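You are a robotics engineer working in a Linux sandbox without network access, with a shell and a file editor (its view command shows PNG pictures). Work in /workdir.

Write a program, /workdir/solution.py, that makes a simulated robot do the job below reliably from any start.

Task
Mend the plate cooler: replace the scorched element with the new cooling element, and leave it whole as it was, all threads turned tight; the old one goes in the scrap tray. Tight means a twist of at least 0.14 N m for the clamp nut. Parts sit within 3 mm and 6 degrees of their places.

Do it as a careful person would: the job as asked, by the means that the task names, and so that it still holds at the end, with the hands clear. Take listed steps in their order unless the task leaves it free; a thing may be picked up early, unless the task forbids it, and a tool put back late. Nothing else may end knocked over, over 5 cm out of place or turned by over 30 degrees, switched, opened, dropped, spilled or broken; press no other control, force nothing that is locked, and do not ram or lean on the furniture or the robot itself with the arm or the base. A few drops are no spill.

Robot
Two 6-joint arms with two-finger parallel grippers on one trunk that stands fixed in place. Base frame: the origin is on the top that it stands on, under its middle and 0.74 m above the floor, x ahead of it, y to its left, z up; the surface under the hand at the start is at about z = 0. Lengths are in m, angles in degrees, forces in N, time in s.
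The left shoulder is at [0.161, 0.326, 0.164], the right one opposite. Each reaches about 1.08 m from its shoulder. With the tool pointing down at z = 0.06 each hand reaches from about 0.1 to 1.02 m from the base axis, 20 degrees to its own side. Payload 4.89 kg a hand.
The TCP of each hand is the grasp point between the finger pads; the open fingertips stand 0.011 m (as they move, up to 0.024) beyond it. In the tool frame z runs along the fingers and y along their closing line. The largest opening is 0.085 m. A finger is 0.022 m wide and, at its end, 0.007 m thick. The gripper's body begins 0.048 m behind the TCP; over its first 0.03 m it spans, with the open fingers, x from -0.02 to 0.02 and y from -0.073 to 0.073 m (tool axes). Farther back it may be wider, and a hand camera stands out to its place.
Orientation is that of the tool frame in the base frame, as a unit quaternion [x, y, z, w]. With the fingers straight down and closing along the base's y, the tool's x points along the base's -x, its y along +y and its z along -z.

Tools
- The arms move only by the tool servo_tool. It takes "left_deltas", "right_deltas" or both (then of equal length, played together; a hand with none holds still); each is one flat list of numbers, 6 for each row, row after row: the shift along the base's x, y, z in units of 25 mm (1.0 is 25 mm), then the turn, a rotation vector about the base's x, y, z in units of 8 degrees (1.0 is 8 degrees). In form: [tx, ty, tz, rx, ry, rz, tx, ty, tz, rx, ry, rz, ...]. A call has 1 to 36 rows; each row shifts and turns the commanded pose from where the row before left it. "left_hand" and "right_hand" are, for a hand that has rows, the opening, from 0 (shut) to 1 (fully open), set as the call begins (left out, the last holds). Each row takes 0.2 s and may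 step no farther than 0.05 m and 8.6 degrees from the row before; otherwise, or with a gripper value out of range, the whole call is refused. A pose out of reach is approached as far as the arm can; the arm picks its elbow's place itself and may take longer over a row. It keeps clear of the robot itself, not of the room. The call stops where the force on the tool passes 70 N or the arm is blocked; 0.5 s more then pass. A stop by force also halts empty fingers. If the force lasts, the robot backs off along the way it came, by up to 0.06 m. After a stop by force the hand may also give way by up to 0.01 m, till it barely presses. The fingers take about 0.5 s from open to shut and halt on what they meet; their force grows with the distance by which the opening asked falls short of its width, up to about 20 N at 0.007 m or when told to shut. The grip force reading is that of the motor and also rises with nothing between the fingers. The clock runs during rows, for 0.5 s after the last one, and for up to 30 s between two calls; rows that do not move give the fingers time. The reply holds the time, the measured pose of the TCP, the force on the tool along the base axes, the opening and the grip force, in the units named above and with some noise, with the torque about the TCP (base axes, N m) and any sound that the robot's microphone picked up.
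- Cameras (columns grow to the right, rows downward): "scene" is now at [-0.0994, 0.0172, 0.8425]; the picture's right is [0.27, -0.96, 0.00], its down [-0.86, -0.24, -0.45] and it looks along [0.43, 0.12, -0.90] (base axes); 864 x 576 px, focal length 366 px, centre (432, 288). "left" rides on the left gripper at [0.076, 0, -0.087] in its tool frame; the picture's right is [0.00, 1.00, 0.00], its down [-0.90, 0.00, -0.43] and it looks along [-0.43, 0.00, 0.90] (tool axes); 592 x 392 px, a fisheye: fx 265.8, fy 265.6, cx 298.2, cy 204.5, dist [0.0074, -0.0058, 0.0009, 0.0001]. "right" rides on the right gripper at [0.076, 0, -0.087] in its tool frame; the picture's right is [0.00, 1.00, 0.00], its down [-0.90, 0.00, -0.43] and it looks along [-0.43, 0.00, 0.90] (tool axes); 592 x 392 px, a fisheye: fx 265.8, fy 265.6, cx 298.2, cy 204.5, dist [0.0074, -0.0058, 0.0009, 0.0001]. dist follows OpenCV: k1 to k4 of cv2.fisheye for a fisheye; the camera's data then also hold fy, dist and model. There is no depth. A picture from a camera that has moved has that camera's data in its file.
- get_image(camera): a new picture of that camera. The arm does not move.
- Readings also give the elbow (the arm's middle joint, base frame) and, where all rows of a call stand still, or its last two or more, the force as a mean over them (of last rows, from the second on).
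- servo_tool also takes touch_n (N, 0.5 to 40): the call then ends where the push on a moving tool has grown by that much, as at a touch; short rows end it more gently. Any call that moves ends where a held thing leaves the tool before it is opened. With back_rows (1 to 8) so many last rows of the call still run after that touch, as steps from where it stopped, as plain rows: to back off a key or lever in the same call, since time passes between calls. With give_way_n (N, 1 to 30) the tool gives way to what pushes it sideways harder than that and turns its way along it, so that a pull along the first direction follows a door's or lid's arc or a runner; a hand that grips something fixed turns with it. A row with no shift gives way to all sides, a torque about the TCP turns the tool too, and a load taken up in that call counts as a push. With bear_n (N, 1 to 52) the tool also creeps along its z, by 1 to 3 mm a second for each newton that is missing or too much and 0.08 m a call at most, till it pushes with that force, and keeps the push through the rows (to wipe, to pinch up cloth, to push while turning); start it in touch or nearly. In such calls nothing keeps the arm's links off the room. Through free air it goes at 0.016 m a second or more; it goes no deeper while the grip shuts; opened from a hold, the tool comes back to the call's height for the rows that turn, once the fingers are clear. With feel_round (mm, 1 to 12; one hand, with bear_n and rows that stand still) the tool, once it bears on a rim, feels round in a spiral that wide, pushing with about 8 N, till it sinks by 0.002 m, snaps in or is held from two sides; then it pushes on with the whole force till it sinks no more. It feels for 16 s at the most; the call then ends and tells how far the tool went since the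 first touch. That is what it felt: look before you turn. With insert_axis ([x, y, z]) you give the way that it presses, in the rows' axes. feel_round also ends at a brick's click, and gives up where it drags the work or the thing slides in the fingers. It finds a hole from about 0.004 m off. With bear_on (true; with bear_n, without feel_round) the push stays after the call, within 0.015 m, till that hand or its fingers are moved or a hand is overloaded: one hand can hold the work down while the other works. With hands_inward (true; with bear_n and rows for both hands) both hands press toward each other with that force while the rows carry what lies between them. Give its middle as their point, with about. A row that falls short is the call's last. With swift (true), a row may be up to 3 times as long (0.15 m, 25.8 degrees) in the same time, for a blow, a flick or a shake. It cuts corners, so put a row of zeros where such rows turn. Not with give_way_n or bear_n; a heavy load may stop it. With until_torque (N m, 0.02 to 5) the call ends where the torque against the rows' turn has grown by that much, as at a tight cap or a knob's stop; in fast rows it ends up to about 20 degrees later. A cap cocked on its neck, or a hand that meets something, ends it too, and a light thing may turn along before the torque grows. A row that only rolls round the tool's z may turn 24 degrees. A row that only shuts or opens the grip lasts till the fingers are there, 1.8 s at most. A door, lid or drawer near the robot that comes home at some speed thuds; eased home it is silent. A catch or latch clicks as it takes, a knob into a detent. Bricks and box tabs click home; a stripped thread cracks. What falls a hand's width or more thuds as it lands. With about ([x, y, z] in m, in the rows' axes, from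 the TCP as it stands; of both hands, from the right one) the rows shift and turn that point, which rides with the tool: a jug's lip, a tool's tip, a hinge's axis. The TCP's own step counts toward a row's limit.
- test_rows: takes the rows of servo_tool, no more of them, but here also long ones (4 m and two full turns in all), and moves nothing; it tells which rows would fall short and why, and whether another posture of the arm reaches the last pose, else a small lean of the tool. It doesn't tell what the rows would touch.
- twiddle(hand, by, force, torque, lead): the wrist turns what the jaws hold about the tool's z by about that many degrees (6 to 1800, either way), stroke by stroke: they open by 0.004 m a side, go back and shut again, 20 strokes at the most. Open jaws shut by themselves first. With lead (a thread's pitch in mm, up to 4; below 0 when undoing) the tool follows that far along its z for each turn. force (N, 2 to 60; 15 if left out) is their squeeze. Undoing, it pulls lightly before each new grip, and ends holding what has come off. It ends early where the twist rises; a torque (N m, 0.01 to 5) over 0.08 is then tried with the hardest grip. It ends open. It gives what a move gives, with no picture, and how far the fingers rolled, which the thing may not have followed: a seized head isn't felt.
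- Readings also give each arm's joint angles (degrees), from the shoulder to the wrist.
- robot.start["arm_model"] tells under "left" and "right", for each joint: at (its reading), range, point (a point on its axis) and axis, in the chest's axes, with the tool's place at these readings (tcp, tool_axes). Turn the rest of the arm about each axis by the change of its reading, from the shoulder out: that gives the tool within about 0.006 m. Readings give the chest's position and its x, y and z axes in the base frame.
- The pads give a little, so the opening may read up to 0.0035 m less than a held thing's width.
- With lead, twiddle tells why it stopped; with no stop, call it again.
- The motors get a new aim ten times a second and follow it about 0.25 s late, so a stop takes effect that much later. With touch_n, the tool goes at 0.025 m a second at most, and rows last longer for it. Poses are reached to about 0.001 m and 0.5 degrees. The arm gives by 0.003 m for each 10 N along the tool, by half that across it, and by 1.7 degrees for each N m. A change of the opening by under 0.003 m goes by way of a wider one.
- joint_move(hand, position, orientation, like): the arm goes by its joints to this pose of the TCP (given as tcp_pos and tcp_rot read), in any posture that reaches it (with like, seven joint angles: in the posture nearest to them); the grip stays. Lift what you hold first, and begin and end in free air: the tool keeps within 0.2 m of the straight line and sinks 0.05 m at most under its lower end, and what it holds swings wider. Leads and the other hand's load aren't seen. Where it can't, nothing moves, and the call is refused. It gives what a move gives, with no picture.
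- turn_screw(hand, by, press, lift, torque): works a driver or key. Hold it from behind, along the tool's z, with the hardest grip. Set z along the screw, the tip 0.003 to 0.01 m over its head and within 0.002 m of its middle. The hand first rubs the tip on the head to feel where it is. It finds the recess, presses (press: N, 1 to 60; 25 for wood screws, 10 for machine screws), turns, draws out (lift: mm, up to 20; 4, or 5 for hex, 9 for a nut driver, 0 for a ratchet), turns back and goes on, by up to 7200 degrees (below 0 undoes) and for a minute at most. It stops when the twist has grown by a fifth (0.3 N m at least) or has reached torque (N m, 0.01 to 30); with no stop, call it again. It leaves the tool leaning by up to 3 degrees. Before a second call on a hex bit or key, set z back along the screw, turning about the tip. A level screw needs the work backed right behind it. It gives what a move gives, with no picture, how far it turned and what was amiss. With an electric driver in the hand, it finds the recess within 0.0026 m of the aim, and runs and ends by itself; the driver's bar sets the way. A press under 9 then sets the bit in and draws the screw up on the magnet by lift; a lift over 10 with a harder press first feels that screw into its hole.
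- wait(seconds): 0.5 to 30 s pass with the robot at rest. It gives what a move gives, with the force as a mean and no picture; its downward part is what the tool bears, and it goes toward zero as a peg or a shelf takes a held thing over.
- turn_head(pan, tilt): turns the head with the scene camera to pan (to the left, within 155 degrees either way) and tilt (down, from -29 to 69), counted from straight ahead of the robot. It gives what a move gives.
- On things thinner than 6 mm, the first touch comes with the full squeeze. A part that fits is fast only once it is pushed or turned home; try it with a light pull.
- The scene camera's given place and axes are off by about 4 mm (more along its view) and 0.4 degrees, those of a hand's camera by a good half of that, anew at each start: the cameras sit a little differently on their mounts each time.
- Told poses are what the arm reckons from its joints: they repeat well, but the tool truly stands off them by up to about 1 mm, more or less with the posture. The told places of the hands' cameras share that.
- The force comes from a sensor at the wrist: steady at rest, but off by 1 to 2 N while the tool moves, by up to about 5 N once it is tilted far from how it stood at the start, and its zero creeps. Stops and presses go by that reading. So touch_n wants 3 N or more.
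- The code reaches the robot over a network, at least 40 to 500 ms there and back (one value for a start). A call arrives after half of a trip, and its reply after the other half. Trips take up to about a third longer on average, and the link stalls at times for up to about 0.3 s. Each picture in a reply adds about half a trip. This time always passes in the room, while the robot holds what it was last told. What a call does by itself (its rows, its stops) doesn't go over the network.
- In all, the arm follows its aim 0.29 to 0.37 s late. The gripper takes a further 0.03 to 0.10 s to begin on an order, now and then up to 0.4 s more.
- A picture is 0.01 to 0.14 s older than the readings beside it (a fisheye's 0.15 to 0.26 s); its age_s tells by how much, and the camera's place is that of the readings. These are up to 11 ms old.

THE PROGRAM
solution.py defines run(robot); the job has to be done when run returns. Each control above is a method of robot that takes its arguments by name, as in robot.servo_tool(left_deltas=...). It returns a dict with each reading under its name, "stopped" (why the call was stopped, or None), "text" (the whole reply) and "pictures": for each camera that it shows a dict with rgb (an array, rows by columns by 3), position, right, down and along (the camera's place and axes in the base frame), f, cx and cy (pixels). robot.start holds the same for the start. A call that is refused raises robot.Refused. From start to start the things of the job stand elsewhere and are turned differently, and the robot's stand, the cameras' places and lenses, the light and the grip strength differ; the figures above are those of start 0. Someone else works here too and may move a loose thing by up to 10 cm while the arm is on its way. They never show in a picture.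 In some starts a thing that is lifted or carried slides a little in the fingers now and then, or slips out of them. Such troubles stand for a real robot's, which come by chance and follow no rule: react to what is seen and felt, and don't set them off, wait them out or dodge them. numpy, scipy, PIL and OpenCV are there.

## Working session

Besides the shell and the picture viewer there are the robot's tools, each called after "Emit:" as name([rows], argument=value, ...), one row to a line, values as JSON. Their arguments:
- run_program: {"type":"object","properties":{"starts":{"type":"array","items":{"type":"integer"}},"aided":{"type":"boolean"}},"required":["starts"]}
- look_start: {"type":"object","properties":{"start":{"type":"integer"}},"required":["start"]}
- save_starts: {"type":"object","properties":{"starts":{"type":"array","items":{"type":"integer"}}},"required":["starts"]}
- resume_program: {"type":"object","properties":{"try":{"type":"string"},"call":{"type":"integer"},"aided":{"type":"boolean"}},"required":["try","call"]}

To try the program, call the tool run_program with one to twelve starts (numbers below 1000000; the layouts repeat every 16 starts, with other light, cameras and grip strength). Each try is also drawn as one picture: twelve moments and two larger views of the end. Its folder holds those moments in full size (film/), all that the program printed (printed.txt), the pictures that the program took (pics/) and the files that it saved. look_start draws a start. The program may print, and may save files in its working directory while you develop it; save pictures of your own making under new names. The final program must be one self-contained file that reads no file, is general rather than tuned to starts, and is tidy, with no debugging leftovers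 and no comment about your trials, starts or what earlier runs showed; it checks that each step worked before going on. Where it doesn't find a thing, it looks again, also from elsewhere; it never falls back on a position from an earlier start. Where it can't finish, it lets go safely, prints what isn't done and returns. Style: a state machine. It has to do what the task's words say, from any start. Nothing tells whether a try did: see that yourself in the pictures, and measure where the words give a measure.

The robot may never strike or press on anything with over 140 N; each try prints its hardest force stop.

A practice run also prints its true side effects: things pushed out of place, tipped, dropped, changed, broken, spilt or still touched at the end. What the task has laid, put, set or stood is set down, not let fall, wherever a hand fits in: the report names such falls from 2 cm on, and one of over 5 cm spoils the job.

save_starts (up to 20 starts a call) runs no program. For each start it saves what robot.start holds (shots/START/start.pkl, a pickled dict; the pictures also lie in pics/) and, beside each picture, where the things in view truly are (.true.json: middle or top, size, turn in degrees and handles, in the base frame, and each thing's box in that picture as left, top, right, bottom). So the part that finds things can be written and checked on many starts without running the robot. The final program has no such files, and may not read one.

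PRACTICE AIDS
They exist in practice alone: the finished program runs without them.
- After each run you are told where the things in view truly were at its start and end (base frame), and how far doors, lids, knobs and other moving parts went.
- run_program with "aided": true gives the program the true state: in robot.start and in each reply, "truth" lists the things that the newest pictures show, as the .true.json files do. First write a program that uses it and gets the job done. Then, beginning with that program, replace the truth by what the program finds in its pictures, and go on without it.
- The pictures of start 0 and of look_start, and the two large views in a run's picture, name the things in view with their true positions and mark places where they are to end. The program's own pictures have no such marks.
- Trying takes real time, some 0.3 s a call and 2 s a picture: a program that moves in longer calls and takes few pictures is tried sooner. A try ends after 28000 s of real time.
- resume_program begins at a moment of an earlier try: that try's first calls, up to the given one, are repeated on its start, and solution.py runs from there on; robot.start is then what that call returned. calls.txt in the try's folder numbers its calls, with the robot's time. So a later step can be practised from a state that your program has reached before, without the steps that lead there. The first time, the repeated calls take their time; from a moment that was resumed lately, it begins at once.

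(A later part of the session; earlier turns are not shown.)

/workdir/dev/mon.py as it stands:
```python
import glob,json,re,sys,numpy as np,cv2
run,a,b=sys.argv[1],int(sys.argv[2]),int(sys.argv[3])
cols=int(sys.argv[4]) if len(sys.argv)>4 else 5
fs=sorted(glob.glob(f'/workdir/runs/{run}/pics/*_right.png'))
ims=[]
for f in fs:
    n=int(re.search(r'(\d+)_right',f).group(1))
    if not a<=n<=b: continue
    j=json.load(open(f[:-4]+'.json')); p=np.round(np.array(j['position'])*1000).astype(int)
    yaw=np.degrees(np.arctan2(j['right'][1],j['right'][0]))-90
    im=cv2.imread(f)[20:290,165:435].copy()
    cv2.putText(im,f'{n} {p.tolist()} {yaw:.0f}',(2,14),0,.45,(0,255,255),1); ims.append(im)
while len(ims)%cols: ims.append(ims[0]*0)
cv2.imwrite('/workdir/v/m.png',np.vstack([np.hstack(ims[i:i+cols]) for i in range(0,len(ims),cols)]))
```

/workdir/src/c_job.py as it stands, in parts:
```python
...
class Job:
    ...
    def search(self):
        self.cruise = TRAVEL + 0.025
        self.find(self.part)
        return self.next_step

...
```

Emit:
run_program(starts=[300,301,302,303,304,305,306,307,308,309,310,311], aided=false)

```text
start 300: the program ran to its end; ended at 1383 s after 669 calls; force stops 0; side effects: none; picture: runs/026_start300/film.png
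truly, at the start (base frame, m): cooling element middle [0.265, 0.36, 0.022], turned -90.0 degrees; heat sink middle [0.3, 0.17, 0.053], turned -90.0 degrees; square fan middle [0.3, 0.17, 0.075], turned -90.0 degrees; filter guard middle [0.3, 0.17, 0.09], turned -90.0 degrees; stud collar middle [0.325, 0.195, 0.1], turned -90.0 degrees; stud collar middle [0.275, 0.145, 0.1], turned -90.0 degrees; clamp nut middle [0.325, 0.195, 0.113], turned -90.0 degrees; clamp nut middle [0.275, 0.145, 0.113], turned -90.0 degrees; scrap tray top [0.27, -0.05, 0.015], turned 90.0 degrees; grey work sock middle [0.391, 0.701, 0.003], its own corners (two of the hem, then the upper outer ends) [[0.575, 0.649, 0.006], [0.391, 0.79, 0.001], [0.189, 0.693, 0.002], [0.227, 0.622, 0.005]], the middle of its top edge [0.413, 0.689, 0.002], 100% lying open; cold plate middle [0.3, 0.17, 0.062], turned -90.0 degrees; cooler leaflet middle [0.615, 0.17, 0.133], turned -90.0 degrees; beige project board middle [0.34, 0.17, 0.01], turned -90.0 degrees; scrap tray middle [0.27, -0.05, 0.02], turned -90.0 degrees; grey work sock middle [0.391, 0.826, 0.003], its own corners (two of the hem, then the upper outer ends) [[0.575, 0.774, 0.006], [0.391, 0.915, 0.001], [0.189, 0.818, 0.002], [0.227, 0.747, 0.005]], the middle of its top edge [0.413, 0.814, 0.002], 100% lying open
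truly, at the end (base frame, m): cooling element middle [0.3, 0.169, 0.039], turned -91.0 degrees; heat sink middle [0.3, 0.169, 0.054], turned -91.0 degrees; square fan middle [0.3, 0.169, 0.075], turned -91.0 degrees; filter guard middle [0.3, 0.169, 0.09], turned -91.0 degrees; stud collar middle [0.325, 0.194, 0.1], turned -55.0 degrees; stud collar middle [0.273, 0.144, 0.1], turned -76.0 degrees; clamp nut middle [0.325, 0.194, 0.113], turned -103.0 degrees; clamp nut middle [0.275, 0.145, 0.113], turned -32.0 degrees; scorched element middle [0.27, -0.051, 0.017], turned -90.0 degrees; scrap tray top [0.27, -0.05, 0.015], turned 90.0 degrees; scrap tray middle [0.27, -0.05, 0.02], turned -90.0 degrees; cold plate middle [0.3, 0.169, 0.062], turned -91.0 degrees; beige project board middle [0.34, 0.169, 0.01], turned -90.0 degrees; orange t-shirt middle [0.363, -0.357, 0.048], its own corners (two of the hem, then the upper outer ends) [[0.354, -0.263, 0.007], [0.382, -0.368, 0.006], [0.233, -0.277, 0.016], [0.422, -0.288, 0.005]], the middle of its top edge [0.33, -0.468, 0.009], 12% lying open; cooler leaflet middle [0.615, 0.17, 0.133], turned -90.0 degrees
clamp nut: aside
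clamp nut: aside
collar: aside
collar: aside
guard: aside
fan: aside
heat sink: aside
scorched element: tray
Trying again: the new element has slipped out of the fingers.
new element: fitted
Trying again: the heat sink has slid in the fingers.
heat sink: fitted
fan: fitted
guard: fitted
collar: fitted
collar: fitted
clamp nut: fitted
clamp nut: fitted
The cooler is mended.

start 301: the program ran to its end; ended at 1150 s after 649 calls; force stops 0; side effects: none; picture: runs/026_start301/film.png
truly, at the start (base frame, m): cooling element middle [0.265, 0.36, 0.022], turned -90.0 degrees; heat sink middle [0.3, 0.17, 0.053], turned -90.0 degrees; square fan middle [0.3, 0.17, 0.075], turned -90.0 degrees; filter guard middle [0.3, 0.17, 0.09], turned -90.0 degrees; stud collar middle [0.325, 0.195, 0.1], turned -90.0 degrees; stud collar middle [0.275, 0.145, 0.1], turned -90.0 degrees; clamp nut middle [0.325, 0.195, 0.113], turned -90.0 degrees; clamp nut middle [0.275, 0.145, 0.113], turned -90.0 degrees; scrap tray top [0.27, -0.05, 0.015], turned 90.0 degrees; cooler leaflet middle [0.615, 0.17, 0.133], turned -90.0 degrees; grey work sock middle [0.391, 0.701, 0.003], its own corners (two of the hem, then the upper outer ends) [[0.575, 0.649, 0.006], [0.391, 0.79, 0.001], [0.189, 0.693, 0.002], [0.227, 0.622, 0.005]], the middle of its top edge [0.413, 0.689, 0.002], 100% lying open; beige project board middle [0.34, 0.17, 0.01], turned -90.0 degrees; cold plate middle [0.3, 0.17, 0.062], turned -90.0 degrees; scrap tray middle [0.27, -0.05, 0.02], turned -90.0 degrees
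truly, at the end (base frame, m): cooling element middle [0.3, 0.17, 0.039], turned 0.0 degrees; heat sink middle [0.299, 0.171, 0.054], turned -90.0 degrees; square fan middle [0.299, 0.169, 0.075], turned -90.0 degrees; filter guard middle [0.299, 0.169, 0.09], turned -90.0 degrees; stud collar middle [0.324, 0.195, 0.1], turned -48.0 degrees; stud collar middle [0.274, 0.144, 0.1], turned -29.0 degrees; clamp nut middle [0.325, 0.195, 0.113], turned -80.0 degrees; clamp nut middle [0.275, 0.145, 0.113], turned 15.0 degrees; scorched element middle [0.27, -0.049, 0.017], turned -90.0 degrees; scrap tray top [0.27, -0.05, 0.015], turned 90.0 degrees; scrap tray middle [0.27, -0.05, 0.02], turned -90.0 degrees; cold plate middle [0.3, 0.17, 0.062], turned -90.0 degrees; beige project board middle [0.34, 0.17, 0.01], turned -90.0 degrees; orange t-shirt middle [0.363, -0.357, 0.048], its own corners (two of the hem, then the upper outer ends) [[0.354, -0.263, 0.007], [0.382, -0.368, 0.006], [0.233, -0.277, 0.016], [0.422, -0.288, 0.005]], the middle of its top edge [0.33, -0.468, 0.009], 12% lying open; cooler leaflet middle [0.615, 0.17, 0.133], turned -90.0 degrees
clamp nut: aside
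clamp nut: aside
collar: aside
collar: aside
guard: aside
fan: aside
heat sink: aside
scorched element: tray
Trying again: the new element has slipped out of the fingers.
new element: fitted
heat sink: fitted
fan: fitted
Trying again: the guard has slipped out of the fingers.
guard: fitted
collar: fitted
collar: fitted
clamp nut: fitted
clamp nut: fitted
The cooler is mended.

start 302: the program ran to its end; ended at 963 s after 561 calls; force stops 0; side effects: none; picture: runs/026_start302/film.png
truly, at the start (base frame, m): cooling element middle [0.265, 0.36, 0.022], turned -90.0 degrees; heat sink middle [0.3, 0.17, 0.053], turned -90.0 degrees; square fan middle [0.3, 0.17, 0.075], turned -90.0 degrees; filter guard middle [0.3, 0.17, 0.09], turned -90.0 degrees; stud collar middle [0.325, 0.195, 0.1], turned -90.0 degrees; stud collar middle [0.275, 0.145, 0.1], turned -90.0 degrees; clamp nut middle [0.325, 0.195, 0.113], turned -90.0 degrees; clamp nut middle [0.275, 0.145, 0.113], turned -90.0 degrees; scrap tray top [0.27, -0.05, 0.015], turned 90.0 degrees; grey work sock middle [0.391, 0.701, 0.003], its own corners (two of the hem, then the upper outer ends) [[0.575, 0.649, 0.006], [0.391, 0.79, 0.001], [0.189, 0.693, 0.002], [0.227, 0.622, 0.005]], the middle of its top edge [0.413, 0.689, 0.002], 100% lying open; scrap tray middle [0.27, -0.05, 0.02], turned -90.0 degrees; cooler leaflet middle [0.615, 0.17, 0.133], turned -90.0 degrees; cold plate middle [0.3, 0.17, 0.062], turned -90.0 degrees; beige project board middle [0.34, 0.17, 0.01], turned -90.0 degrees; grey work sock middle [0.391, 0.826, 0.003], its own corners (two of the hem, then the upper outer ends) [[0.575, 0.774, 0.006], [0.391, 0.915, 0.001], [0.189, 0.818, 0.002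], [0.227, 0.747, 0.005]], the middle of its top edge [0.413, 0.814, 0.002], 100% lying open
truly, at the end (base frame, m): cooling element middle [0.3, 0.17, 0.039], turned -91.0 degrees; heat sink middle [0.3, 0.17, 0.054], turned -91.0 degrees; square fan middle [0.3, 0.17, 0.075], turned -91.0 degrees; filter guard middle [0.3, 0.17, 0.09], turned -91.0 degrees; stud collar middle [0.325, 0.194, 0.1], turned -66.0 degrees; stud collar middle [0.274, 0.144, 0.1], turned 21.0 degrees; clamp nut middle [0.325, 0.194, 0.113], turned -108.0 degrees; clamp nut middle [0.275, 0.145, 0.113], turned 14.0 degrees; scorched element middle [0.27, -0.05, 0.017], turned -90.0 degrees; scrap tray top [0.27, -0.05, 0.015], turned 90.0 degrees; scrap tray middle [0.27, -0.05, 0.02], turned -90.0 degrees; cold plate middle [0.3, 0.17, 0.062], turned -91.0 degrees; beige project board middle [0.34, 0.17, 0.01], turned -90.0 degrees; orange t-shirt middle [0.363, -0.357, 0.048], its own corners (two of the hem, then the upper outer ends) [[0.354, -0.263, 0.007], [0.382, -0.368, 0.006], [0.233, -0.277, 0.016], [0.422, -0.288, 0.005]], the middle of its top edge [0.33, -0.468, 0.009], 12% lying open; cooler leaflet middle [0.615, 0.17, 0.133], turned -90.0 degrees
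clamp nut: aside
clamp nut: aside
collar: aside
collar: aside
guard: aside
fan: aside
heat sink: aside
scorched element: tray
new element: fitted
heat sink: fitted
fan: fitted
guard: fitted
collar: fitted
collar: fitted
clamp nut: fitted
clamp nut: fitted
The cooler is mended.

start 303: the program ran to its end; ended at 990 s after 559 calls; force stops 0; side effects: none; picture: runs/026_start303/film.png
truly, at the start (base frame, m): cooling element middle [0.265, 0.36, 0.022], turned -90.0 degrees; heat sink middle [0.3, 0.17, 0.053], turned -90.0 degrees; square fan middle [0.3, 0.17, 0.075], turned -90.0 degrees; filter guard middle [0.3, 0.17, 0.09], turned -90.0 degrees; stud collar middle [0.325, 0.195, 0.1], turned -90.0 degrees; stud collar middle [0.275, 0.145, 0.1], turned -90.0 degrees; clamp nut middle [0.325, 0.195, 0.113], turned -90.0 degrees; clamp nut middle [0.275, 0.145, 0.113], turned -90.0 degrees; scrap tray top [0.27, -0.05, 0.015], turned 90.0 degrees; cold plate middle [0.3, 0.17, 0.062], turned -90.0 degrees; beige project board middle [0.34, 0.17, 0.01], turned -90.0 degrees; scrap tray middle [0.27, -0.05, 0.02], turned -90.0 degrees; cooler leaflet middle [0.615, 0.17, 0.133], turned -90.0 degrees; grey work sock middle [0.391, 0.701, 0.003], its own corners (two of the hem, then the upper outer ends) [[0.575, 0.649, 0.006], [0.391, 0.79, 0.001], [0.189, 0.693, 0.002], [0.227, 0.622, 0.005]], the middle of its top edge [0.413, 0.689, 0.002], 100% lying open; grey work sock middle [0.391, 0.826, 0.003], its own corners (two of the hem, then the upper outer ends) [[0.575, 0.774, 0.006], [0.391, 0.915, 0.001], [0.189, 0.818, 0.002], [0.227, 0.747, 0.005]], the middle of its top edge [0.413, 0.814, 0.002], 100% lying open
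truly, at the end (base frame, m): cooling element middle [0.3, 0.17, 0.039], turned -90.0 degrees; heat sink middle [0.299, 0.171, 0.054], turned -90.0 degrees; square fan middle [0.3, 0.171, 0.075], turned -90.0 degrees; filter guard middle [0.3, 0.171, 0.09], turned -90.0 degrees; stud collar middle [0.324, 0.196, 0.1], turned -49.0 degrees; stud collar middle [0.275, 0.144, 0.1], turned -22.0 degrees; clamp nut middle [0.325, 0.195, 0.113], turned -70.0 degrees; clamp nut middle [0.275, 0.145, 0.113], turned 14.0 degrees; scorched element middle [0.271, -0.049, 0.017], turned -90.0 degrees; scrap tray top [0.27, -0.05, 0.015], turned 90.0 degrees; scrap tray middle [0.27, -0.05, 0.02], turned -90.0 degrees; cold plate middle [0.3, 0.17, 0.062], turned -89.0 degrees; beige project board middle [0.34, 0.17, 0.01], turned -90.0 degrees; orange t-shirt middle [0.363, -0.357, 0.048], its own corners (two of the hem, then the upper outer ends) [[0.354, -0.263, 0.007], [0.382, -0.368, 0.006], [0.233, -0.277, 0.016], [0.422, -0.288, 0.005]], the middle of its top edge [0.33, -0.468, 0.009], 12% lying open; cooler leaflet middle [0.615, 0.17, 0.133], turned -90.0 degrees
clamp nut: aside
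clamp nut: aside
collar: aside
collar: aside
guard: aside
fan: aside
heat sink: aside
scorched element: tray
new element: fitted
heat sink: fitted
fan: fitted
guard: fitted
collar: fitted
collar: fitted
clamp nut: fitted
clamp nut: fitted
The cooler is mended.

start 304: the program ran to its end; ended at 1008 s after 563 calls; force stops 0; side effects: none; picture: runs/026_start304/film.png
truly, at the start (base frame, m): cooling element middle [0.265, 0.36, 0.022], turned -90.0 degrees; heat sink middle [0.3, 0.17, 0.053], turned -90.0 degrees; square fan middle [0.3, 0.17, 0.075], turned -90.0 degrees; filter guard middle [0.3, 0.17, 0.09], turned -90.0 degrees; stud collar middle [0.325, 0.195, 0.1], turned -90.0 degrees; stud collar middle [0.275, 0.145, 0.1], turned -90.0 degrees; clamp nut middle [0.325, 0.195, 0.113], turned -90.0 degrees; clamp nut middle [0.275, 0.145, 0.113], turned -90.0 degrees; scrap tray top [0.27, -0.05, 0.015], turned 90.0 degrees; cold plate middle [0.3, 0.17, 0.062], turned -90.0 degrees; cooler leaflet middle [0.614, 0.18, 0.133], turned -90.0 degrees; beige project board middle [0.34, 0.17, 0.01], turned -90.0 degrees; scrap tray middle [0.27, -0.05, 0.02], turned -90.0 degrees; grey work sock middle [0.391, 0.701, 0.003], its own corners (two of the hem, then the upper outer ends) [[0.575, 0.649, 0.006], [0.391, 0.79, 0.001], [0.189, 0.693, 0.002], [0.227, 0.622, 0.005]], the middle of its top edge [0.413, 0.689, 0.002], 100% lying open
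truly, at the end (base frame, m): cooling element middle [0.3, 0.17, 0.039], turned -89.0 degrees; heat sink middle [0.299, 0.171, 0.054], turned -90.0 degrees; square fan middle [0.3, 0.17, 0.075], turned -90.0 degrees; filter guard middle [0.299, 0.17, 0.09], turned -90.0 degrees; stud collar middle [0.324, 0.196, 0.1], turned -45.0 degrees; stud collar middle [0.274, 0.145, 0.1], turned -22.0 degrees; clamp nut middle [0.325, 0.195, 0.113], turned -82.0 degrees; clamp nut middle [0.275, 0.145, 0.113], turned 15.0 degrees; scorched element middle [0.27, -0.049, 0.017], turned -90.0 degrees; scrap tray top [0.27, -0.05, 0.015], turned 90.0 degrees; scrap tray middle [0.27, -0.05, 0.02], turned -90.0 degrees; cold plate middle [0.3, 0.17, 0.062], turned -90.0 degrees; beige project board middle [0.34, 0.17, 0.01], turned -90.0 degrees; orange t-shirt middle [0.363, -0.357, 0.048], its own corners (two of the hem, then the upper outer ends) [[0.354, -0.263, 0.007], [0.382, -0.368, 0.006], [0.233, -0.277, 0.016], [0.422, -0.288, 0.005]], the middle of its top edge [0.33, -0.468, 0.009], 12% lying open; cooler leaflet middle [0.614, 0.18, 0.133], turned -90.0 degrees
clamp nut: aside
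clamp nut: aside
collar: aside
collar: aside
guard: aside
fan: aside
heat sink: aside
scorched element: tray
new element: fitted
heat sink: fitted
fan: fitted
guard: fitted
collar: fitted
collar: fitted
clamp nut: fitted
clamp nut: fitted
The cooler is mended.

start 305: the program ran to its end; ended at 907 s after 558 calls; force stops 0; side effects: none; picture: runs/026_start305/film.png
truly, at the start (base frame, m): cooling element middle [0.265, 0.36, 0.022], turned -90.0 degrees; heat sink middle [0.3, 0.17, 0.053], turned -90.0 degrees; square fan middle [0.3, 0.17, 0.075], turned -90.0 degrees; filter guard middle [0.3, 0.17, 0.09], turned -90.0 degrees; stud collar middle [0.325, 0.195, 0.1], turned -90.0 degrees; stud collar middle [0.275, 0.145, 0.1], turned -90.0 degrees; clamp nut middle [0.325, 0.195, 0.113], turned -90.0 degrees; clamp nut middle [0.275, 0.145, 0.113], turned -90.0 degrees; scrap tray top [0.166, 0.193, 0.013], turned 15.0 degrees; cooler leaflet middle [0.622, 0.192, 0.133], turned -90.0 degrees; grey work sock middle [0.391, 0.701, 0.003], its own corners (two of the hem, then the upper outer ends) [[0.575, 0.649, 0.006], [0.391, 0.79, 0.001], [0.189, 0.693, 0.002], [0.227, 0.622, 0.005]], the middle of its top edge [0.413, 0.689, 0.002], 100% lying open; beige project board middle [0.34, 0.17, 0.01], turned -90.0 degrees; cold plate middle [0.3, 0.17, 0.062], turned -90.0 degrees
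truly, at the end (base frame, m): cooling element middle [0.3, 0.17, 0.039], turned -91.0 degrees; heat sink middle [0.3, 0.169, 0.054], turned -91.0 degrees; square fan middle [0.3, 0.17, 0.075], turned -91.0 degrees; filter guard middle [0.3, 0.17, 0.09], turned -91.0 degrees; stud collar middle [0.325, 0.195, 0.1], turned -56.0 degrees; stud collar middle [0.273, 0.145, 0.1], turned -31.0 degrees; clamp nut middle [0.325, 0.195, 0.113], turned -60.0 degrees; clamp nut middle [0.275, 0.145, 0.113], turned -1.0 degrees; scorched element middle [0.167, 0.192, 0.015], turned -90.0 degrees; scrap tray top [0.166, 0.193, 0.013], turned 15.0 degrees; cold plate middle [0.3, 0.17, 0.062], turned -91.0 degrees; scrap tray middle [0.165, 0.193, 0.017], turned -165.0 degrees; beige project board middle [0.34, 0.17, 0.01], turned -90.0 degrees; cooler leaflet middle [0.622, 0.192, 0.133], turned -90.0 degrees
clamp nut: aside
clamp nut: aside
collar: aside
collar: aside
guard: aside
fan: aside
heat sink: aside
scorched element: tray
new element: fitted
heat sink: fitted
fan: fitted
guard: fitted
collar: fitted
collar: fitted
clamp nut: fitted
clamp nut: fitted
The cooler is mended.

start 306: the program ran to its end; ended at 964 s after 558 calls; force stops 0; side effects: none; picture: runs/026_start306/film.png
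truly, at the start (base frame, m): cooling element middle [0.265, 0.36, 0.022], turned -90.0 degrees; heat sink middle [0.3, 0.17, 0.053], turned -90.0 degrees; square fan middle [0.3, 0.17, 0.075], turned -90.0 degrees; filter guard middle [0.3, 0.17, 0.09], turned -90.0 degrees; stud collar middle [0.325, 0.195, 0.1], turned -90.0 degrees; stud collar middle [0.275, 0.145, 0.1], turned -90.0 degrees; clamp nut middle [0.325, 0.195, 0.113], turned -90.0 degrees; clamp nut middle [0.275, 0.145, 0.113], turned -90.0 degrees; scrap tray top [0.27, -0.05, 0.015], turned 90.0 degrees; cooler leaflet middle [0.618, 0.157, 0.133], turned -91.0 degrees; beige project board middle [0.34, 0.17, 0.01], turned -90.0 degrees; scrap tray middle [0.27, -0.05, 0.02], turned -90.0 degrees; cold plate middle [0.3, 0.17, 0.062], turned -90.0 degrees; grey work sock middle [0.391, 0.701, 0.003], its own corners (two of the hem, then the upper outer ends) [[0.575, 0.649, 0.006], [0.391, 0.79, 0.001], [0.189, 0.693, 0.002], [0.227, 0.622, 0.005]], the middle of its top edge [0.413, 0.689, 0.002], 100% lying open; grey work sock middle [0.391, 0.826, 0.003], its own corners (two of the hem, then the upper outer ends) [[0.575, 0.774, 0.006], [0.391, 0.915, 0.001], [0.189, 0.818, 0.002], [0.227, 0.747, 0.005]], the middle of its top edge [0.413, 0.814, 0.002], 100% lying open
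truly, at the end (base frame, m): cooling element middle [0.3, 0.17, 0.039], turned -91.0 degrees; heat sink middle [0.3, 0.17, 0.054], turned -91.0 degrees; square fan middle [0.3, 0.17, 0.075], turned -91.0 degrees; filter guard middle [0.3, 0.17, 0.09], turned -91.0 degrees; stud collar middle [0.325, 0.195, 0.1], turned -49.0 degrees; stud collar middle [0.274, 0.145, 0.1], turned -26.0 degrees; clamp nut middle [0.325, 0.195, 0.113], turned -111.0 degrees; clamp nut middle [0.275, 0.146, 0.113], turned 2.0 degrees; scorched element middle [0.271, -0.049, 0.017], turned -90.0 degrees; scrap tray top [0.27, -0.05, 0.015], turned 90.0 degrees; scrap tray middle [0.27, -0.05, 0.02], turned -90.0 degrees; cold plate middle [0.3, 0.17, 0.062], turned -91.0 degrees; beige project board middle [0.34, 0.17, 0.01], turned -90.0 degrees; orange t-shirt middle [0.363, -0.357, 0.048], its own corners (two of the hem, then the upper outer ends) [[0.354, -0.263, 0.007], [0.382, -0.368, 0.006], [0.233, -0.277, 0.016], [0.422, -0.288, 0.005]], the middle of its top edge [0.33, -0.468, 0.009], 12% lying open; cooler leaflet middle [0.618, 0.157, 0.133], turned -91.0 degrees
clamp nut: aside
clamp nut: aside
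collar: aside
collar: aside
guard: aside
fan: aside
heat sink: aside
scorched element: tray
new element: fitted
heat sink: fitted
fan: fitted
guard: fitted
collar: fitted
collar: fitted
clamp nut: fitted
clamp nut: fitted
The cooler is mended.

start 307: the program ran to its end; ended at 1053 s after 606 calls; force stops 0; side effects: none; picture: runs/026_start307/film.png
truly, at the start (base frame, m): cooling element middle [0.265, 0.31, 0.022], turned -90.0 degrees; heat sink middle [0.3, 0.12, 0.053], turned -90.0 degrees; square fan middle [0.3, 0.12, 0.075], turned -90.0 degrees; filter guard middle [0.3, 0.12, 0.09], turned -90.0 degrees; stud collar middle [0.275, 0.095, 0.1], turned -90.0 degrees; clamp nut middle [0.325, 0.145, 0.113], turned -90.0 degrees; clamp nut middle [0.275, 0.095, 0.113], turned -90.0 degrees; scrap tray top [0.27, -0.1, 0.015], turned 90.0 degrees; cold plate middle [0.3, 0.12, 0.062], turned -90.0 degrees; cooler leaflet middle [0.615, 0.12, 0.133], turned -90.0 degrees; beige project board middle [0.34, 0.12, 0.01], turned -90.0 degrees; scrap tray middle [0.27, -0.1, 0.02], turned -90.0 degrees
truly, at the end (base frame, m): cooling element middle [0.299, 0.12, 0.039], turned -91.0 degrees; heat sink middle [0.299, 0.121, 0.054], turned -91.0 degrees; square fan middle [0.299, 0.119, 0.075], turned -91.0 degrees; filter guard middle [0.299, 0.119, 0.09], turned -90.0 degrees; stud collar middle [0.324, 0.144, 0.1], turned -45.0 degrees; stud collar middle [0.273, 0.094, 0.1], turned 74.0 degrees; clamp nut middle [0.325, 0.145, 0.113], turned -145.0 degrees; clamp nut middle [0.274, 0.095, 0.113], turned -33.0 degrees; scorched element middle [0.27, -0.1, 0.017], turned -90.0 degrees; scrap tray top [0.27, -0.1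, 0.015], turned 90.0 degrees; scrap tray middle [0.27, -0.1, 0.02], turned -90.0 degrees; cold plate middle [0.299, 0.12, 0.062], turned -91.0 degrees; beige project board middle [0.339, 0.12, 0.01], turned -90.0 degrees; orange t-shirt middle [0.363, -0.407, 0.048], its own corners (two of the hem, then the upper outer ends) [[0.354, -0.313, 0.007], [0.382, -0.418, 0.006], [0.233, -0.327, 0.016], [0.422, -0.338, 0.005]], the middle of its top edge [0.33, -0.518, 0.009], 12% lying open; cooler leaflet middle [0.615, 0.12, 0.133], turned -90.0 degrees
clamp nut: aside
clamp nut: aside
collar: aside
collar: aside
guard: aside
fan: aside
heat sink: aside
scorched element: tray
new element: fitted
heat sink: fitted
Trying again: the fan has slid in the fingers.
fan: fitted
guard: fitted
collar: fitted
collar: fitted
clamp nut: fitted
clamp nut: fitted
The cooler is mended.

start 308: the program ran to its end; ended at 976 s after 597 calls; force stops 0; side effects: none; picture: runs/026_start308/film.png
truly, at the start (base frame, m): cooling element middle [0.265, 0.36, 0.022], turned -90.0 degrees; heat sink middle [0.3, 0.17, 0.053], turned -90.0 degrees; square fan middle [0.3, 0.17, 0.075], turned -90.0 degrees; filter guard middle [0.3, 0.17, 0.09], turned -90.0 degrees; stud collar middle [0.275, 0.145, 0.1], turned -90.0 degrees; clamp nut middle [0.325, 0.195, 0.113], turned -90.0 degrees; clamp nut middle [0.275, 0.145, 0.113], turned -90.0 degrees; scrap tray top [0.27, -0.05, 0.015], turned 90.0 degrees; scrap tray middle [0.27, -0.05, 0.02], turned -90.0 degrees; cooler leaflet middle [0.613, 0.158, 0.133], turned -90.0 degrees; cold plate middle [0.3, 0.17, 0.062], turned -90.0 degrees; beige project board middle [0.34, 0.17, 0.01], turned -90.0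 degrees
truly, at the end (base frame, m): cooling element middle [0.3, 0.169, 0.039], turned -91.0 degrees; heat sink middle [0.299, 0.169, 0.054], turned -91.0 degrees; square fan middle [0.299, 0.17, 0.075], turned -91.0 degrees; filter guard middle [0.3, 0.17, 0.09], turned -91.0 degrees; stud collar middle [0.325, 0.195, 0.1], turned -63.0 degrees; stud collar middle [0.274, 0.145, 0.1], turned -177.0 degrees; clamp nut middle [0.325, 0.194, 0.113], turned -107.0 degrees; clamp nut middle [0.274, 0.145, 0.113], turned -61.0 degrees; scorched element middle [0.271, -0.05, 0.017], turned -90.0 degrees; scrap tray top [0.27, -0.05, 0.015], turned 90.0 degrees; scrap tray middle [0.27, -0.05, 0.02], turned -90.0 degrees; cold plate middle [0.3, 0.17, 0.062], turned -91.0 degrees; beige project board middle [0.34, 0.17, 0.01], turned -90.0 degrees; orange t-shirt middle [0.363, -0.357, 0.048], its own corners (two of the hem, then the upper outer ends) [[0.354, -0.263, 0.007], [0.382, -0.368, 0.006], [0.233, -0.277, 0.016], [0.422, -0.288, 0.005]], the middle of its top edge [0.33, -0.468, 0.009], 12% lying open; cooler leaflet middle [0.613, 0.158, 0.133], turned -90.0 degrees
clamp nut: aside
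clamp nut: aside
collar: aside
collar: aside
guard: aside
fan: aside
heat sink: aside
scorched element: tray
new element: fitted
heat sink: fitted
fan: fitted
guard: fitted
collar: fitted
Trying again: the fingers did not meet the collar.
collar: fitted
clamp nut: fitted
clamp nut: fitted
The cooler is mended.

start 309: the program ran to its end; ended at 1050 s after 564 calls; force stops 0; side effects: none; picture: runs/026_start309/film.png
truly, at the start (base frame, m): cooling element middle [0.215, 0.31, 0.022], turned -90.0 degrees; heat sink middle [0.25, 0.12, 0.053], turned -90.0 degrees; square fan middle [0.25, 0.12, 0.075], turned -90.0 degrees; filter guard middle [0.25, 0.12, 0.09], turned -90.0 degrees; stud collar middle [0.275, 0.145, 0.1], turned -90.0 degrees; stud collar middle [0.225, 0.095, 0.1], turned -90.0 degrees; clamp nut middle [0.275, 0.145, 0.113], turned -90.0 degrees; clamp nut middle [0.225, 0.095, 0.113], turned -90.0 degrees; scrap tray top [0.22, -0.1, 0.015], turned 90.0 degrees; orange t-shirt middle [0.333, -0.411, 0.046], its own corners (two of the hem, then the upper outer ends) [[0.326, -0.315, 0.008], [0.352, -0.421, 0.006], [0.202, -0.329, 0.016], [0.395, -0.341, 0.005]], the middle of its top edge [0.296, -0.521, 0.008], 12% lying open; washing basket middle [0.308, -0.527, 0.043], turned 178.0 degrees; scrap tray middle [0.22, -0.1, 0.02], turned -90.0 degrees; grey work sock middle [0.341, 0.651, 0.003], its own corners (two of the hem, then the upper outer ends) [[0.525, 0.599, 0.006], [0.341, 0.74, 0.001], [0.139, 0.643, 0.002], [0.177, 0.572, 0.005]], the middle of its top edge [0.363, 0.639, 0.002], 100% lying open; cooler leaflet middle [0.565, 0.12, 0.133], turned -90.0 degrees
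truly, at the end (base frame, m): cooling element middle [0.249, 0.12, 0.039], turned -91.0 degrees; heat sink middle [0.249, 0.121, 0.054], turned -91.0 degrees; square fan middle [0.25, 0.121, 0.075], turned -91.0 degrees; filter guard middle [0.25, 0.121, 0.09], turned -91.0 degrees; stud collar middle [0.274, 0.145, 0.1], turned -42.0 degrees; stud collar middle [0.224, 0.096, 0.1], turned 41.0 degrees; clamp nut middle [0.275, 0.145, 0.113], turned -102.0 degrees; clamp nut middle [0.224, 0.095, 0.113], turned -5.0 degrees; scorched element middle [0.219, -0.099, 0.017], turned -90.0 degrees; scrap tray top [0.22, -0.1, 0.015], turned 90.0 degrees; scrap tray middle [0.22, -0.1, 0.02], turned -90.0 degrees; cold plate middle [0.249, 0.12, 0.062], turned -91.0 degrees; beige project board middle [0.289, 0.12, 0.01], turned -90.0 degrees; orange t-shirt middle [0.333, -0.411, 0.046], its own corners (two of the hem, then the upper outer ends) [[0.326, -0.315, 0.008], [0.352, -0.421, 0.006], [0.202, -0.329, 0.016], [0.395, -0.341, 0.005]], the middle of its top edge [0.296, -0.521, 0.008], 12% lying open; cooler leaflet middle [0.565, 0.12, 0.133], turned -90.0 degrees; green wiping cloth middle [0.017, 0.776, 0.02], its own corners [[-0.006, 0.851, 0.01], [-0.076, 0.706, 0.005], [0.106, 0.707, 0.014], [0.085, 0.851, 0.042]], 30% lying open
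clamp nut: aside
clamp nut: aside
collar: aside
collar: aside
guard: aside
fan: aside
heat sink: aside
scorched element: tray
new element: fitted
heat sink: fitted
fan: fitted
guard: fitted
collar: fitted
collar: fitted
clamp nut: fitted
clamp nut: fitted
The cooler is mended.

start 310: the program ran to its end; ended at 983 s after 588 calls; force stops 0; side effects: none; picture: runs/026_start310/film.png
truly, at the start (base frame, m): cooling element middle [0.265, 0.36, 0.022], turned -90.0 degrees; heat sink middle [0.3, 0.17, 0.053], turned -90.0 degrees; square fan middle [0.3, 0.17, 0.075], turned -90.0 degrees; filter guard middle [0.3, 0.17, 0.09], turned -90.0 degrees; stud collar middle [0.325, 0.195, 0.1], turned -90.0 degrees; stud collar middle [0.275, 0.145, 0.1], turned -90.0 degrees; clamp nut middle [0.325, 0.195, 0.113], turned -90.0 degrees; clamp nut middle [0.275, 0.145, 0.113], turned -90.0 degrees; scrap tray top [0.27, -0.05, 0.015], turned 90.0 degrees; cold plate middle [0.3, 0.17, 0.062], turned -90.0 degrees; beige project board middle [0.34, 0.17, 0.01], turned -90.0 degrees; scrap tray middle [0.27, -0.05, 0.02], turned -90.0 degrees; cooler leaflet middle [0.615, 0.17, 0.133], turned -90.0 degrees; grey work sock middle [0.391, 0.701, 0.003], its own corners (two of the hem, then the upper outer ends) [[0.575, 0.649, 0.006], [0.391, 0.79, 0.001], [0.189, 0.693, 0.002], [0.227, 0.622, 0.005]], the middle of its top edge [0.413, 0.689, 0.002], 100% lying open; grey work sock middle [0.391, 0.826, 0.003], its own corners (two of the hem, then the upper outer ends) [[0.575, 0.774, 0.006], [0.391, 0.915, 0.001], [0.189, 0.818, 0.002], [0.227, 0.747, 0.005]], the middle of its top edge [0.413, 0.814, 0.002], 100% lying open
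truly, at the end (base frame, m): cooling element middle [0.301, 0.17, 0.039], turned -90.0 degrees; heat sink middle [0.301, 0.17, 0.054], turned -90.0 degrees; square fan middle [0.301, 0.17, 0.075], turned -90.0 degrees; filter guard middle [0.301, 0.169, 0.09], turned -90.0 degrees; stud collar middle [0.325, 0.194, 0.1], turned -70.0 degrees; stud collar middle [0.275, 0.144, 0.1], turned -57.0 degrees; clamp nut middle [0.326, 0.195, 0.113], turned -83.0 degrees; clamp nut middle [0.276, 0.144, 0.113], turned 14.0 degrees; scorched element middle [0.27, -0.05, 0.017], turned -90.0 degrees; scrap tray top [0.27, -0.05, 0.015], turned 90.0 degrees; scrap tray middle [0.27, -0.05, 0.02], turned -90.0 degrees; cold plate middle [0.301, 0.169, 0.062], turned -90.0 degrees; beige project board middle [0.341, 0.17, 0.01], turned -90.0 degrees; orange t-shirt middle [0.363, -0.357, 0.048], its own corners (two of the hem, then the upper outer ends) [[0.354, -0.263, 0.007], [0.382, -0.368, 0.006], [0.233, -0.277, 0.016], [0.422, -0.288, 0.005]], the middle of its top edge [0.33, -0.468, 0.009], 12% lying open; cooler leaflet middle [0.615, 0.17, 0.133], turned -90.0 degrees
clamp nut: aside
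clamp nut: aside
collar: aside
collar: aside
guard: aside
fan: aside
heat sink: aside
scorched element: tray
new element: fitted
heat sink: fitted
Trying again: the fingers met something on their way round the fan.
fan: fitted
guard: fitted
collar: fitted
collar: fitted
clamp nut: fitted
clamp nut: fitted
The cooler is mended.

start 311: the program ran to its end; ended at 1227 s after 585 calls; force stops 0; side effects: none; picture: runs/026_start311/film.png
truly, at the start (base frame, m): cooling element middle [0.215, 0.31, 0.022], turned -90.0 degrees; heat sink middle [0.25, 0.12, 0.053], turned -90.0 degrees; square fan middle [0.25, 0.12, 0.075], turned -90.0 degrees; filter guard middle [0.25, 0.12, 0.09], turned -90.0 degrees; stud collar middle [0.275, 0.145, 0.1], turned -90.0 degrees; stud collar middle [0.225, 0.095, 0.1], turned -90.0 degrees; clamp nut middle [0.275, 0.145, 0.113], turned -90.0 degrees; clamp nut middle [0.225, 0.095, 0.113], turned -90.0 degrees; scrap tray top [0.22, -0.1, 0.015], turned 90.0 degrees; orange t-shirt middle [0.333, -0.411, 0.046], its own corners (two of the hem, then the upper outer ends) [[0.326, -0.315, 0.008], [0.352, -0.421, 0.006], [0.202, -0.329, 0.016], [0.395, -0.341, 0.005]], the middle of its top edge [0.296, -0.521, 0.008], 12% lying open; grey work sock middle [0.341, 0.651, 0.003], its own corners (two of the hem, then the upper outer ends) [[0.525, 0.599, 0.006], [0.341, 0.74, 0.001], [0.139, 0.643, 0.002], [0.177, 0.572, 0.005]], the middle of its top edge [0.363, 0.639, 0.002], 100% lying open; grey work sock middle [0.341, 0.776, 0.003], its own corners (two of the hem, then the upper outer ends) [[0.525, 0.724, 0.006], [0.341, 0.865, 0.001], [0.139, 0.768, 0.002], [0.177, 0.697, 0.005]], the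 middle of its top edge [0.363, 0.764, 0.002], 100% lying open; washing basket middle [0.308, -0.527, 0.043], turned 178.0 degrees; scrap tray middle [0.22, -0.1, 0.02], turned -90.0 degrees
truly, at the end (base frame, m): cooling element middle [0.25, 0.12, 0.039], turned -91.0 degrees; heat sink middle [0.25, 0.12, 0.054], turned -90.0 degrees; square fan middle [0.25, 0.12, 0.075], turned -91.0 degrees; filter guard middle [0.25, 0.12, 0.09], turned -91.0 degrees; stud collar middle [0.275, 0.144, 0.1], turned -68.0 degrees; stud collar middle [0.224, 0.094, 0.1], turned 110.0 degrees; clamp nut middle [0.276, 0.145, 0.113], turned -59.0 degrees; clamp nut middle [0.225, 0.095, 0.113], turned 15.0 degrees; scorched element middle [0.221, -0.101, 0.017], turned -90.0 degrees; scrap tray top [0.22, -0.1, 0.015], turned 90.0 degrees; scrap tray middle [0.22, -0.1, 0.02], turned -90.0 degrees; cold plate middle [0.25, 0.12, 0.062], turned -91.0 degrees; beige project board middle [0.29, 0.12, 0.01], turned -90.0 degrees; orange t-shirt middle [0.333, -0.411, 0.046], its own corners (two of the hem, then the upper outer ends) [[0.326, -0.315, 0.008], [0.352, -0.421, 0.006], [0.202, -0.329, 0.016], [0.395, -0.341, 0.005]], the middle of its top edge [0.296, -0.521, 0.008], 12% lying open; cooler leaflet middle [0.565, 0.12, 0.133], turned -90.0 degrees; green wiping cloth middle [0.017, 0.776, 0.02], its own corners [[-0.006, 0.851, 0.01], [-0.076, 0.706, 0.005], [0.106, 0.707, 0.014], [0.085, 0.851, 0.042]], 30% lying open
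clamp nut: aside
clamp nut: aside
collar: aside
collar: aside
guard: aside
fan: aside
heat sink: aside
scorched element: tray
new element: fitted
heat sink: fitted
fan: fitted
guard: fitted
Trying again: the fingers did not meet the collar.
collar: fitted
collar: fitted
clamp nut: fitted
clamp nut: fitted
The cooler is mended.
```

```bash
cd /workdir && python - <<'P'
import glob,json,re,numpy as np,cv2
rows=[]
for s in (301,300,308,310,311):
    fs=sorted(glob.glob(f'runs/026_start{s}/pics/*_right.png'))
    P=[np.array(json.load(open(f[:-4]+'.json'))['position']) for f in fs]
    n=[int(re.search(r'(\d+)_right',f).group(1)) for f in fs]
    ks=[k for k in range(len(fs)) if n[k]>150 and 0.31<P[k][2]<0.33]
    print(s,[n[k] for k in ks])
    k=ks[0]
    ims=[]
    for q in (k-1,k,k+1,k+4):
        im=cv2.imread(fs[q])[20:270,130:470].copy()
        cv2.putText(im,f'{s} {n[q]}',(2,14),0,.5,(0,255,255),1); ims.append(im)
    rows.append(np.hstack(ims))
cv2.imwrite('v/m.png',np.vstack(rows))
P
for r in 148 153 159; do grep twidd runs/025_start$r/trace.txt | tail -2 | sed 's/.*Tz=/Tz=/' | cut -c1-230; done
```

```text
301 [353, 382, 490]
300 [356, 398, 466]
308 [477]
310 [402]
311 [456]
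Tz=0.0 w=30.8 g=0.0 the twist at the wrist rose to the torque asked for ['fingers rolled: 1.0', 'strokes: 2']
Tz=0.02 w=31.6 g=0.1 the twist at the wrist rose to the torque asked for ['fingers rolled: 1.0', 'strokes: 2']
Tz=0.01 w=31.6 g=0.0 the twist at the wrist rose to the torque asked for ['fingers rolled: 20.0', 'strokes: 2']
Tz=0.0 w=32.0 g=0.1 the twist at the wrist rose to the torque asked for ['fingers rolled: 0.0', 'strokes: 2']
Tz=-0.02 w=29.9 g=0.0 the twist at the wrist rose to the torque asked for ['fingers rolled: 0.0', 'strokes: 2']
Tz=0.01 w=31.3 g=0.0 the twist at the wrist rose to the torque asked for ['fingers rolled: 0.0', 'strokes: 2']
```

View /workdir/v/m.png

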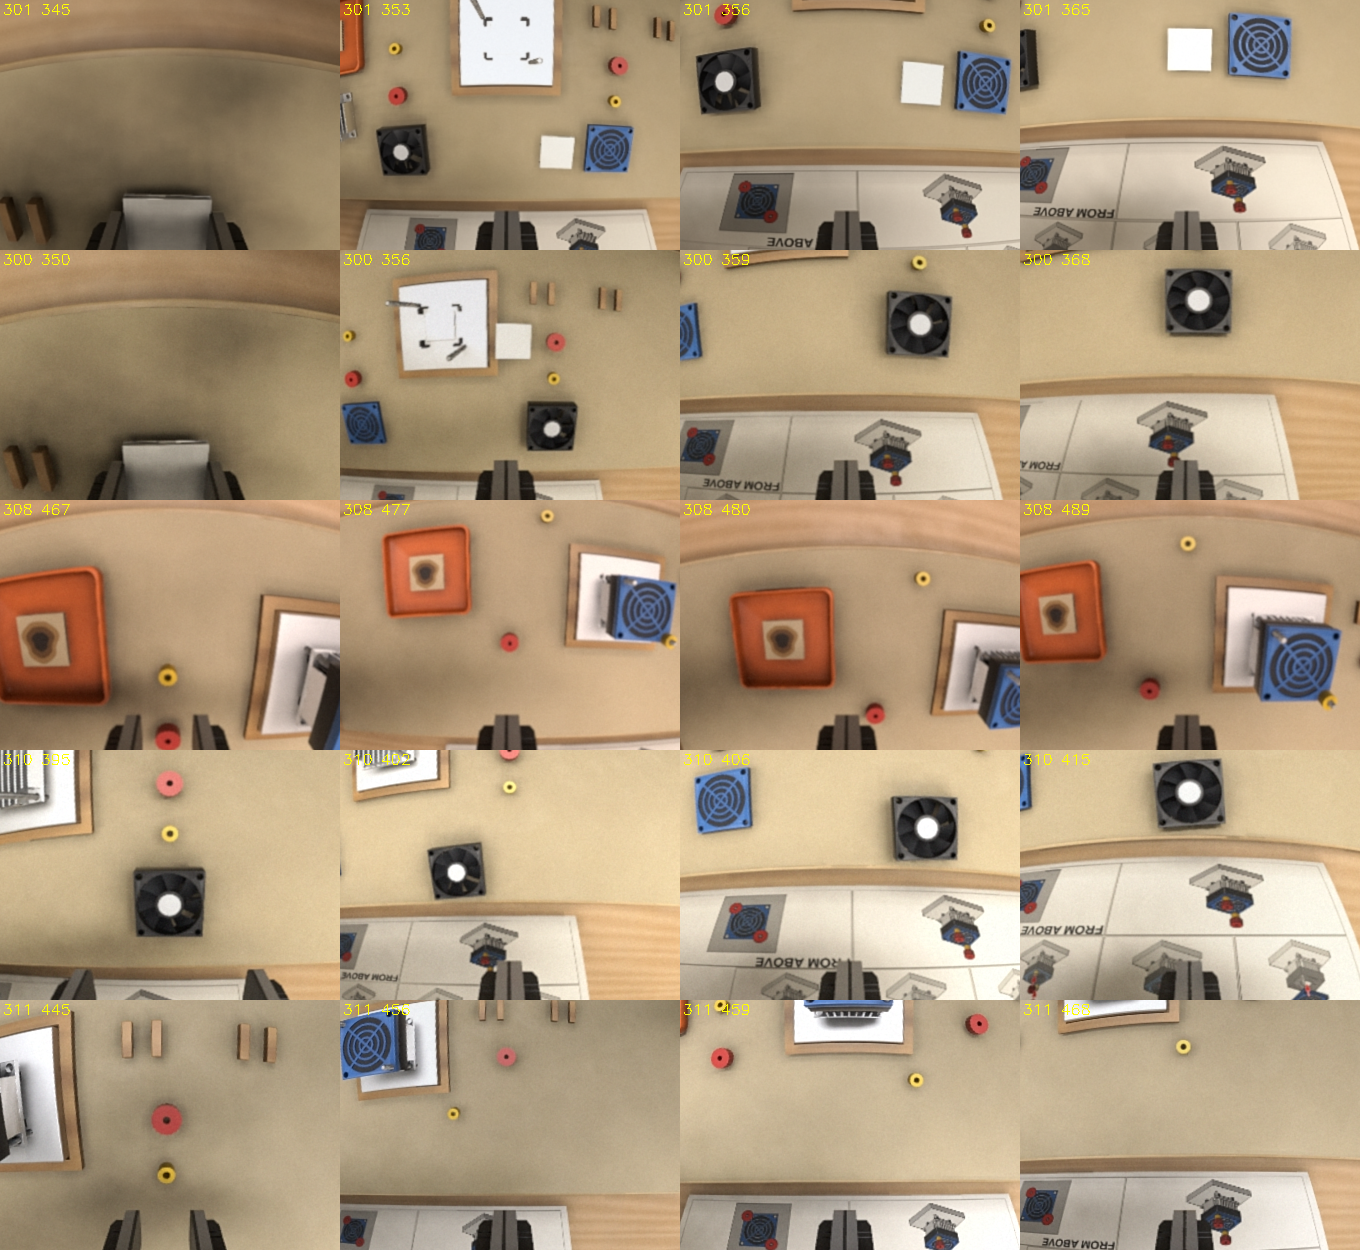

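```bash
cd /workdir && python dev/mon.py 026_start301 345 425; awk '$1>=318 && $1<=392' runs/026_start301/calls.txt | awk '{printf "%s:%s:%s ", $1,$2,substr($4,1,2)}'
```

```text
318:513.6:se 319:513.8:ge 320:515.3:se 321:516.3:se 322:516.5:ge 323:526.4:se 324:527.4:se 325:535.5:se 326:538.5:se 327:539.7:se 328:541.5:se 329:544.3:se 330:547.7:se 331:549.6:se 332:552.8:se 333:554.0:se 334:556.7:se 335:559.9:se 336:560.9:se 337:561.1:ge 338:563.8:se 339:564.7:se 340:564.9:ge 341:566.5:se 342:567.5:se 343:567.8:ge 344:569.4:se 345:570.4:se 346:570.6:ge 347:572.1:se 348:573.0:se 349:573.3:ge 350:580.8:se 351:582.0:se 352:583.0:se 353:583.1:ge 354:584.4:se 355:585.4:se 356:587.5:se 357:588.7:se 358:590.5:se 359:591.5:se 360:591.7:ge 361:594.6:se 362:597.5:se 363:598.5:se 364:598.7:ge 365:600.2:se 366:602.1:se 367:603.8:se 368:610.6:se 369:611.9:se 370:613.1:se 371:615.8:se 372:617.3:se 373:619.3:se 374:620.8:se 375:623.2:se 376:624.6:se 377:625.9:se 378:626.9:se 379:627.1:ge 380:629.6:se 381:630.5:se 382:630.7:ge 383:631.8:se 384:633.6:se 385:635.6:se 386:637.4:se 387:638.4:se 388:638.5:ge 389:641.2:se 390:643.6:se 391:644.5:se 392:645.5:se 
```

View /workdir/v/m.png

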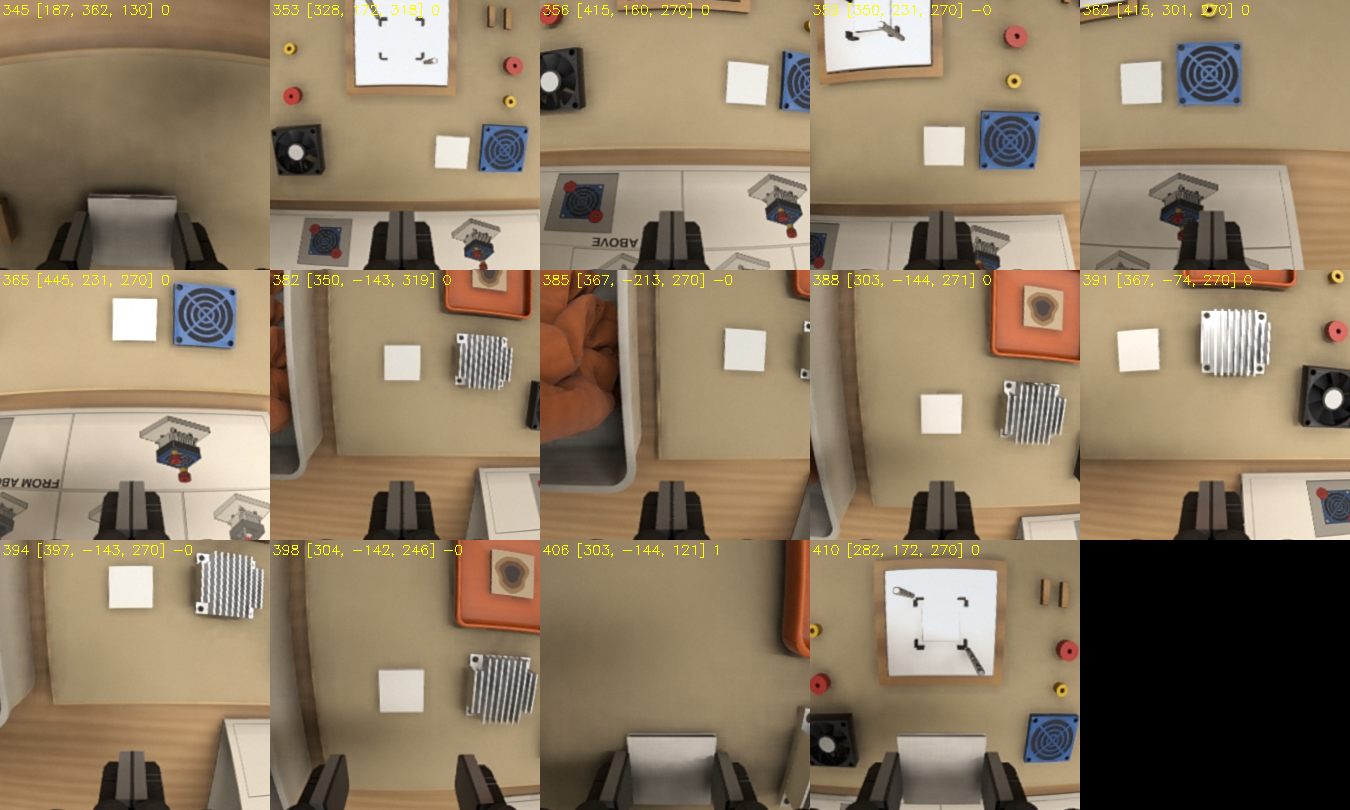

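```bash
cd /workdir && cat > solution.py <<'P'
def run(robot):
    reply = robot.get_image(camera="right")
    print([(t["name"], t.get("centre"), t.get("yaw"), t.get("tilt")) for t in reply["truth"] if "element" in t["name"]])
P
```

```text
(no output)
```

Emit:
resume_program(try="026_start301", call=321, aided=true)

```text
start 301: the program ran to its end; ended at 517 s after 1 calls; force stops 0; side effects: none; picture: runs/027_start301/film.png
truly, at the start (base frame, m): cooling element middle [0.265, 0.36, 0.022], turned -90.0 degrees; heat sink middle [0.3, 0.17, 0.053], turned -90.0 degrees; square fan middle [0.3, 0.17, 0.075], turned -90.0 degrees; filter guard middle [0.3, 0.17, 0.09], turned -90.0 degrees; stud collar middle [0.325, 0.195, 0.1], turned -90.0 degrees; stud collar middle [0.275, 0.145, 0.1], turned -90.0 degrees; clamp nut middle [0.325, 0.195, 0.113], turned -90.0 degrees; clamp nut middle [0.275, 0.145, 0.113], turned -90.0 degrees; scrap tray top [0.27, -0.05, 0.015], turned 90.0 degrees; cooler leaflet middle [0.615, 0.17, 0.133], turned -90.0 degrees; grey work sock middle [0.391, 0.701, 0.003], its own corners (two of the hem, then the upper outer ends) [[0.575, 0.649, 0.006], [0.391, 0.79, 0.001], [0.189, 0.693, 0.002], [0.227, 0.622, 0.005]], the middle of its top edge [0.413, 0.689, 0.002], 100% lying open; beige project board middle [0.34, 0.17, 0.01], turned -90.0 degrees; cold plate middle [0.3, 0.17, 0.062], turned -90.0 degrees; scrap tray middle [0.27, -0.05, 0.02], turned -90.0 degrees
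truly, at the end (base frame, m): cooling element middle [0.43, 0.231, 0.013], turned -1.0 degrees; heat sink middle [0.375, -0.054, 0.023], turned -90.0 degrees; square fan middle [0.423, 0.045, 0.021], turned -90.0 degrees; filter guard middle [0.423, 0.297, 0.016], turned -90.0 degrees; stud collar middle [0.363, 0.297, 0.017], turned -54.0 degrees; stud collar middle [0.3, 0.044, 0.017], turned -20.0 degrees; clamp nut middle [0.356, 0.045, 0.019], turned 157.0 degrees; clamp nut middle [0.321, 0.297, 0.019], turned 157.0 degrees; scorched element middle [0.27, -0.049, 0.017], turned -90.0 degrees; scrap tray top [0.27, -0.05, 0.015], turned 90.0 degrees; cooler leaflet middle [0.615, 0.17, 0.133], turned -90.0 degrees; beige project board middle [0.34, 0.17, 0.01], turned -90.0 degrees; cold plate middle [0.299, 0.171, 0.062], turned -90.0 degrees; scrap tray middle [0.27, -0.05, 0.02], turned -90.0 degrees
[('cooling element', [0.43, 0.231, 0.013], -1.0, 0), ('scorched element', [0.27, -0.049, 0.017], -90.0, 0)]
```

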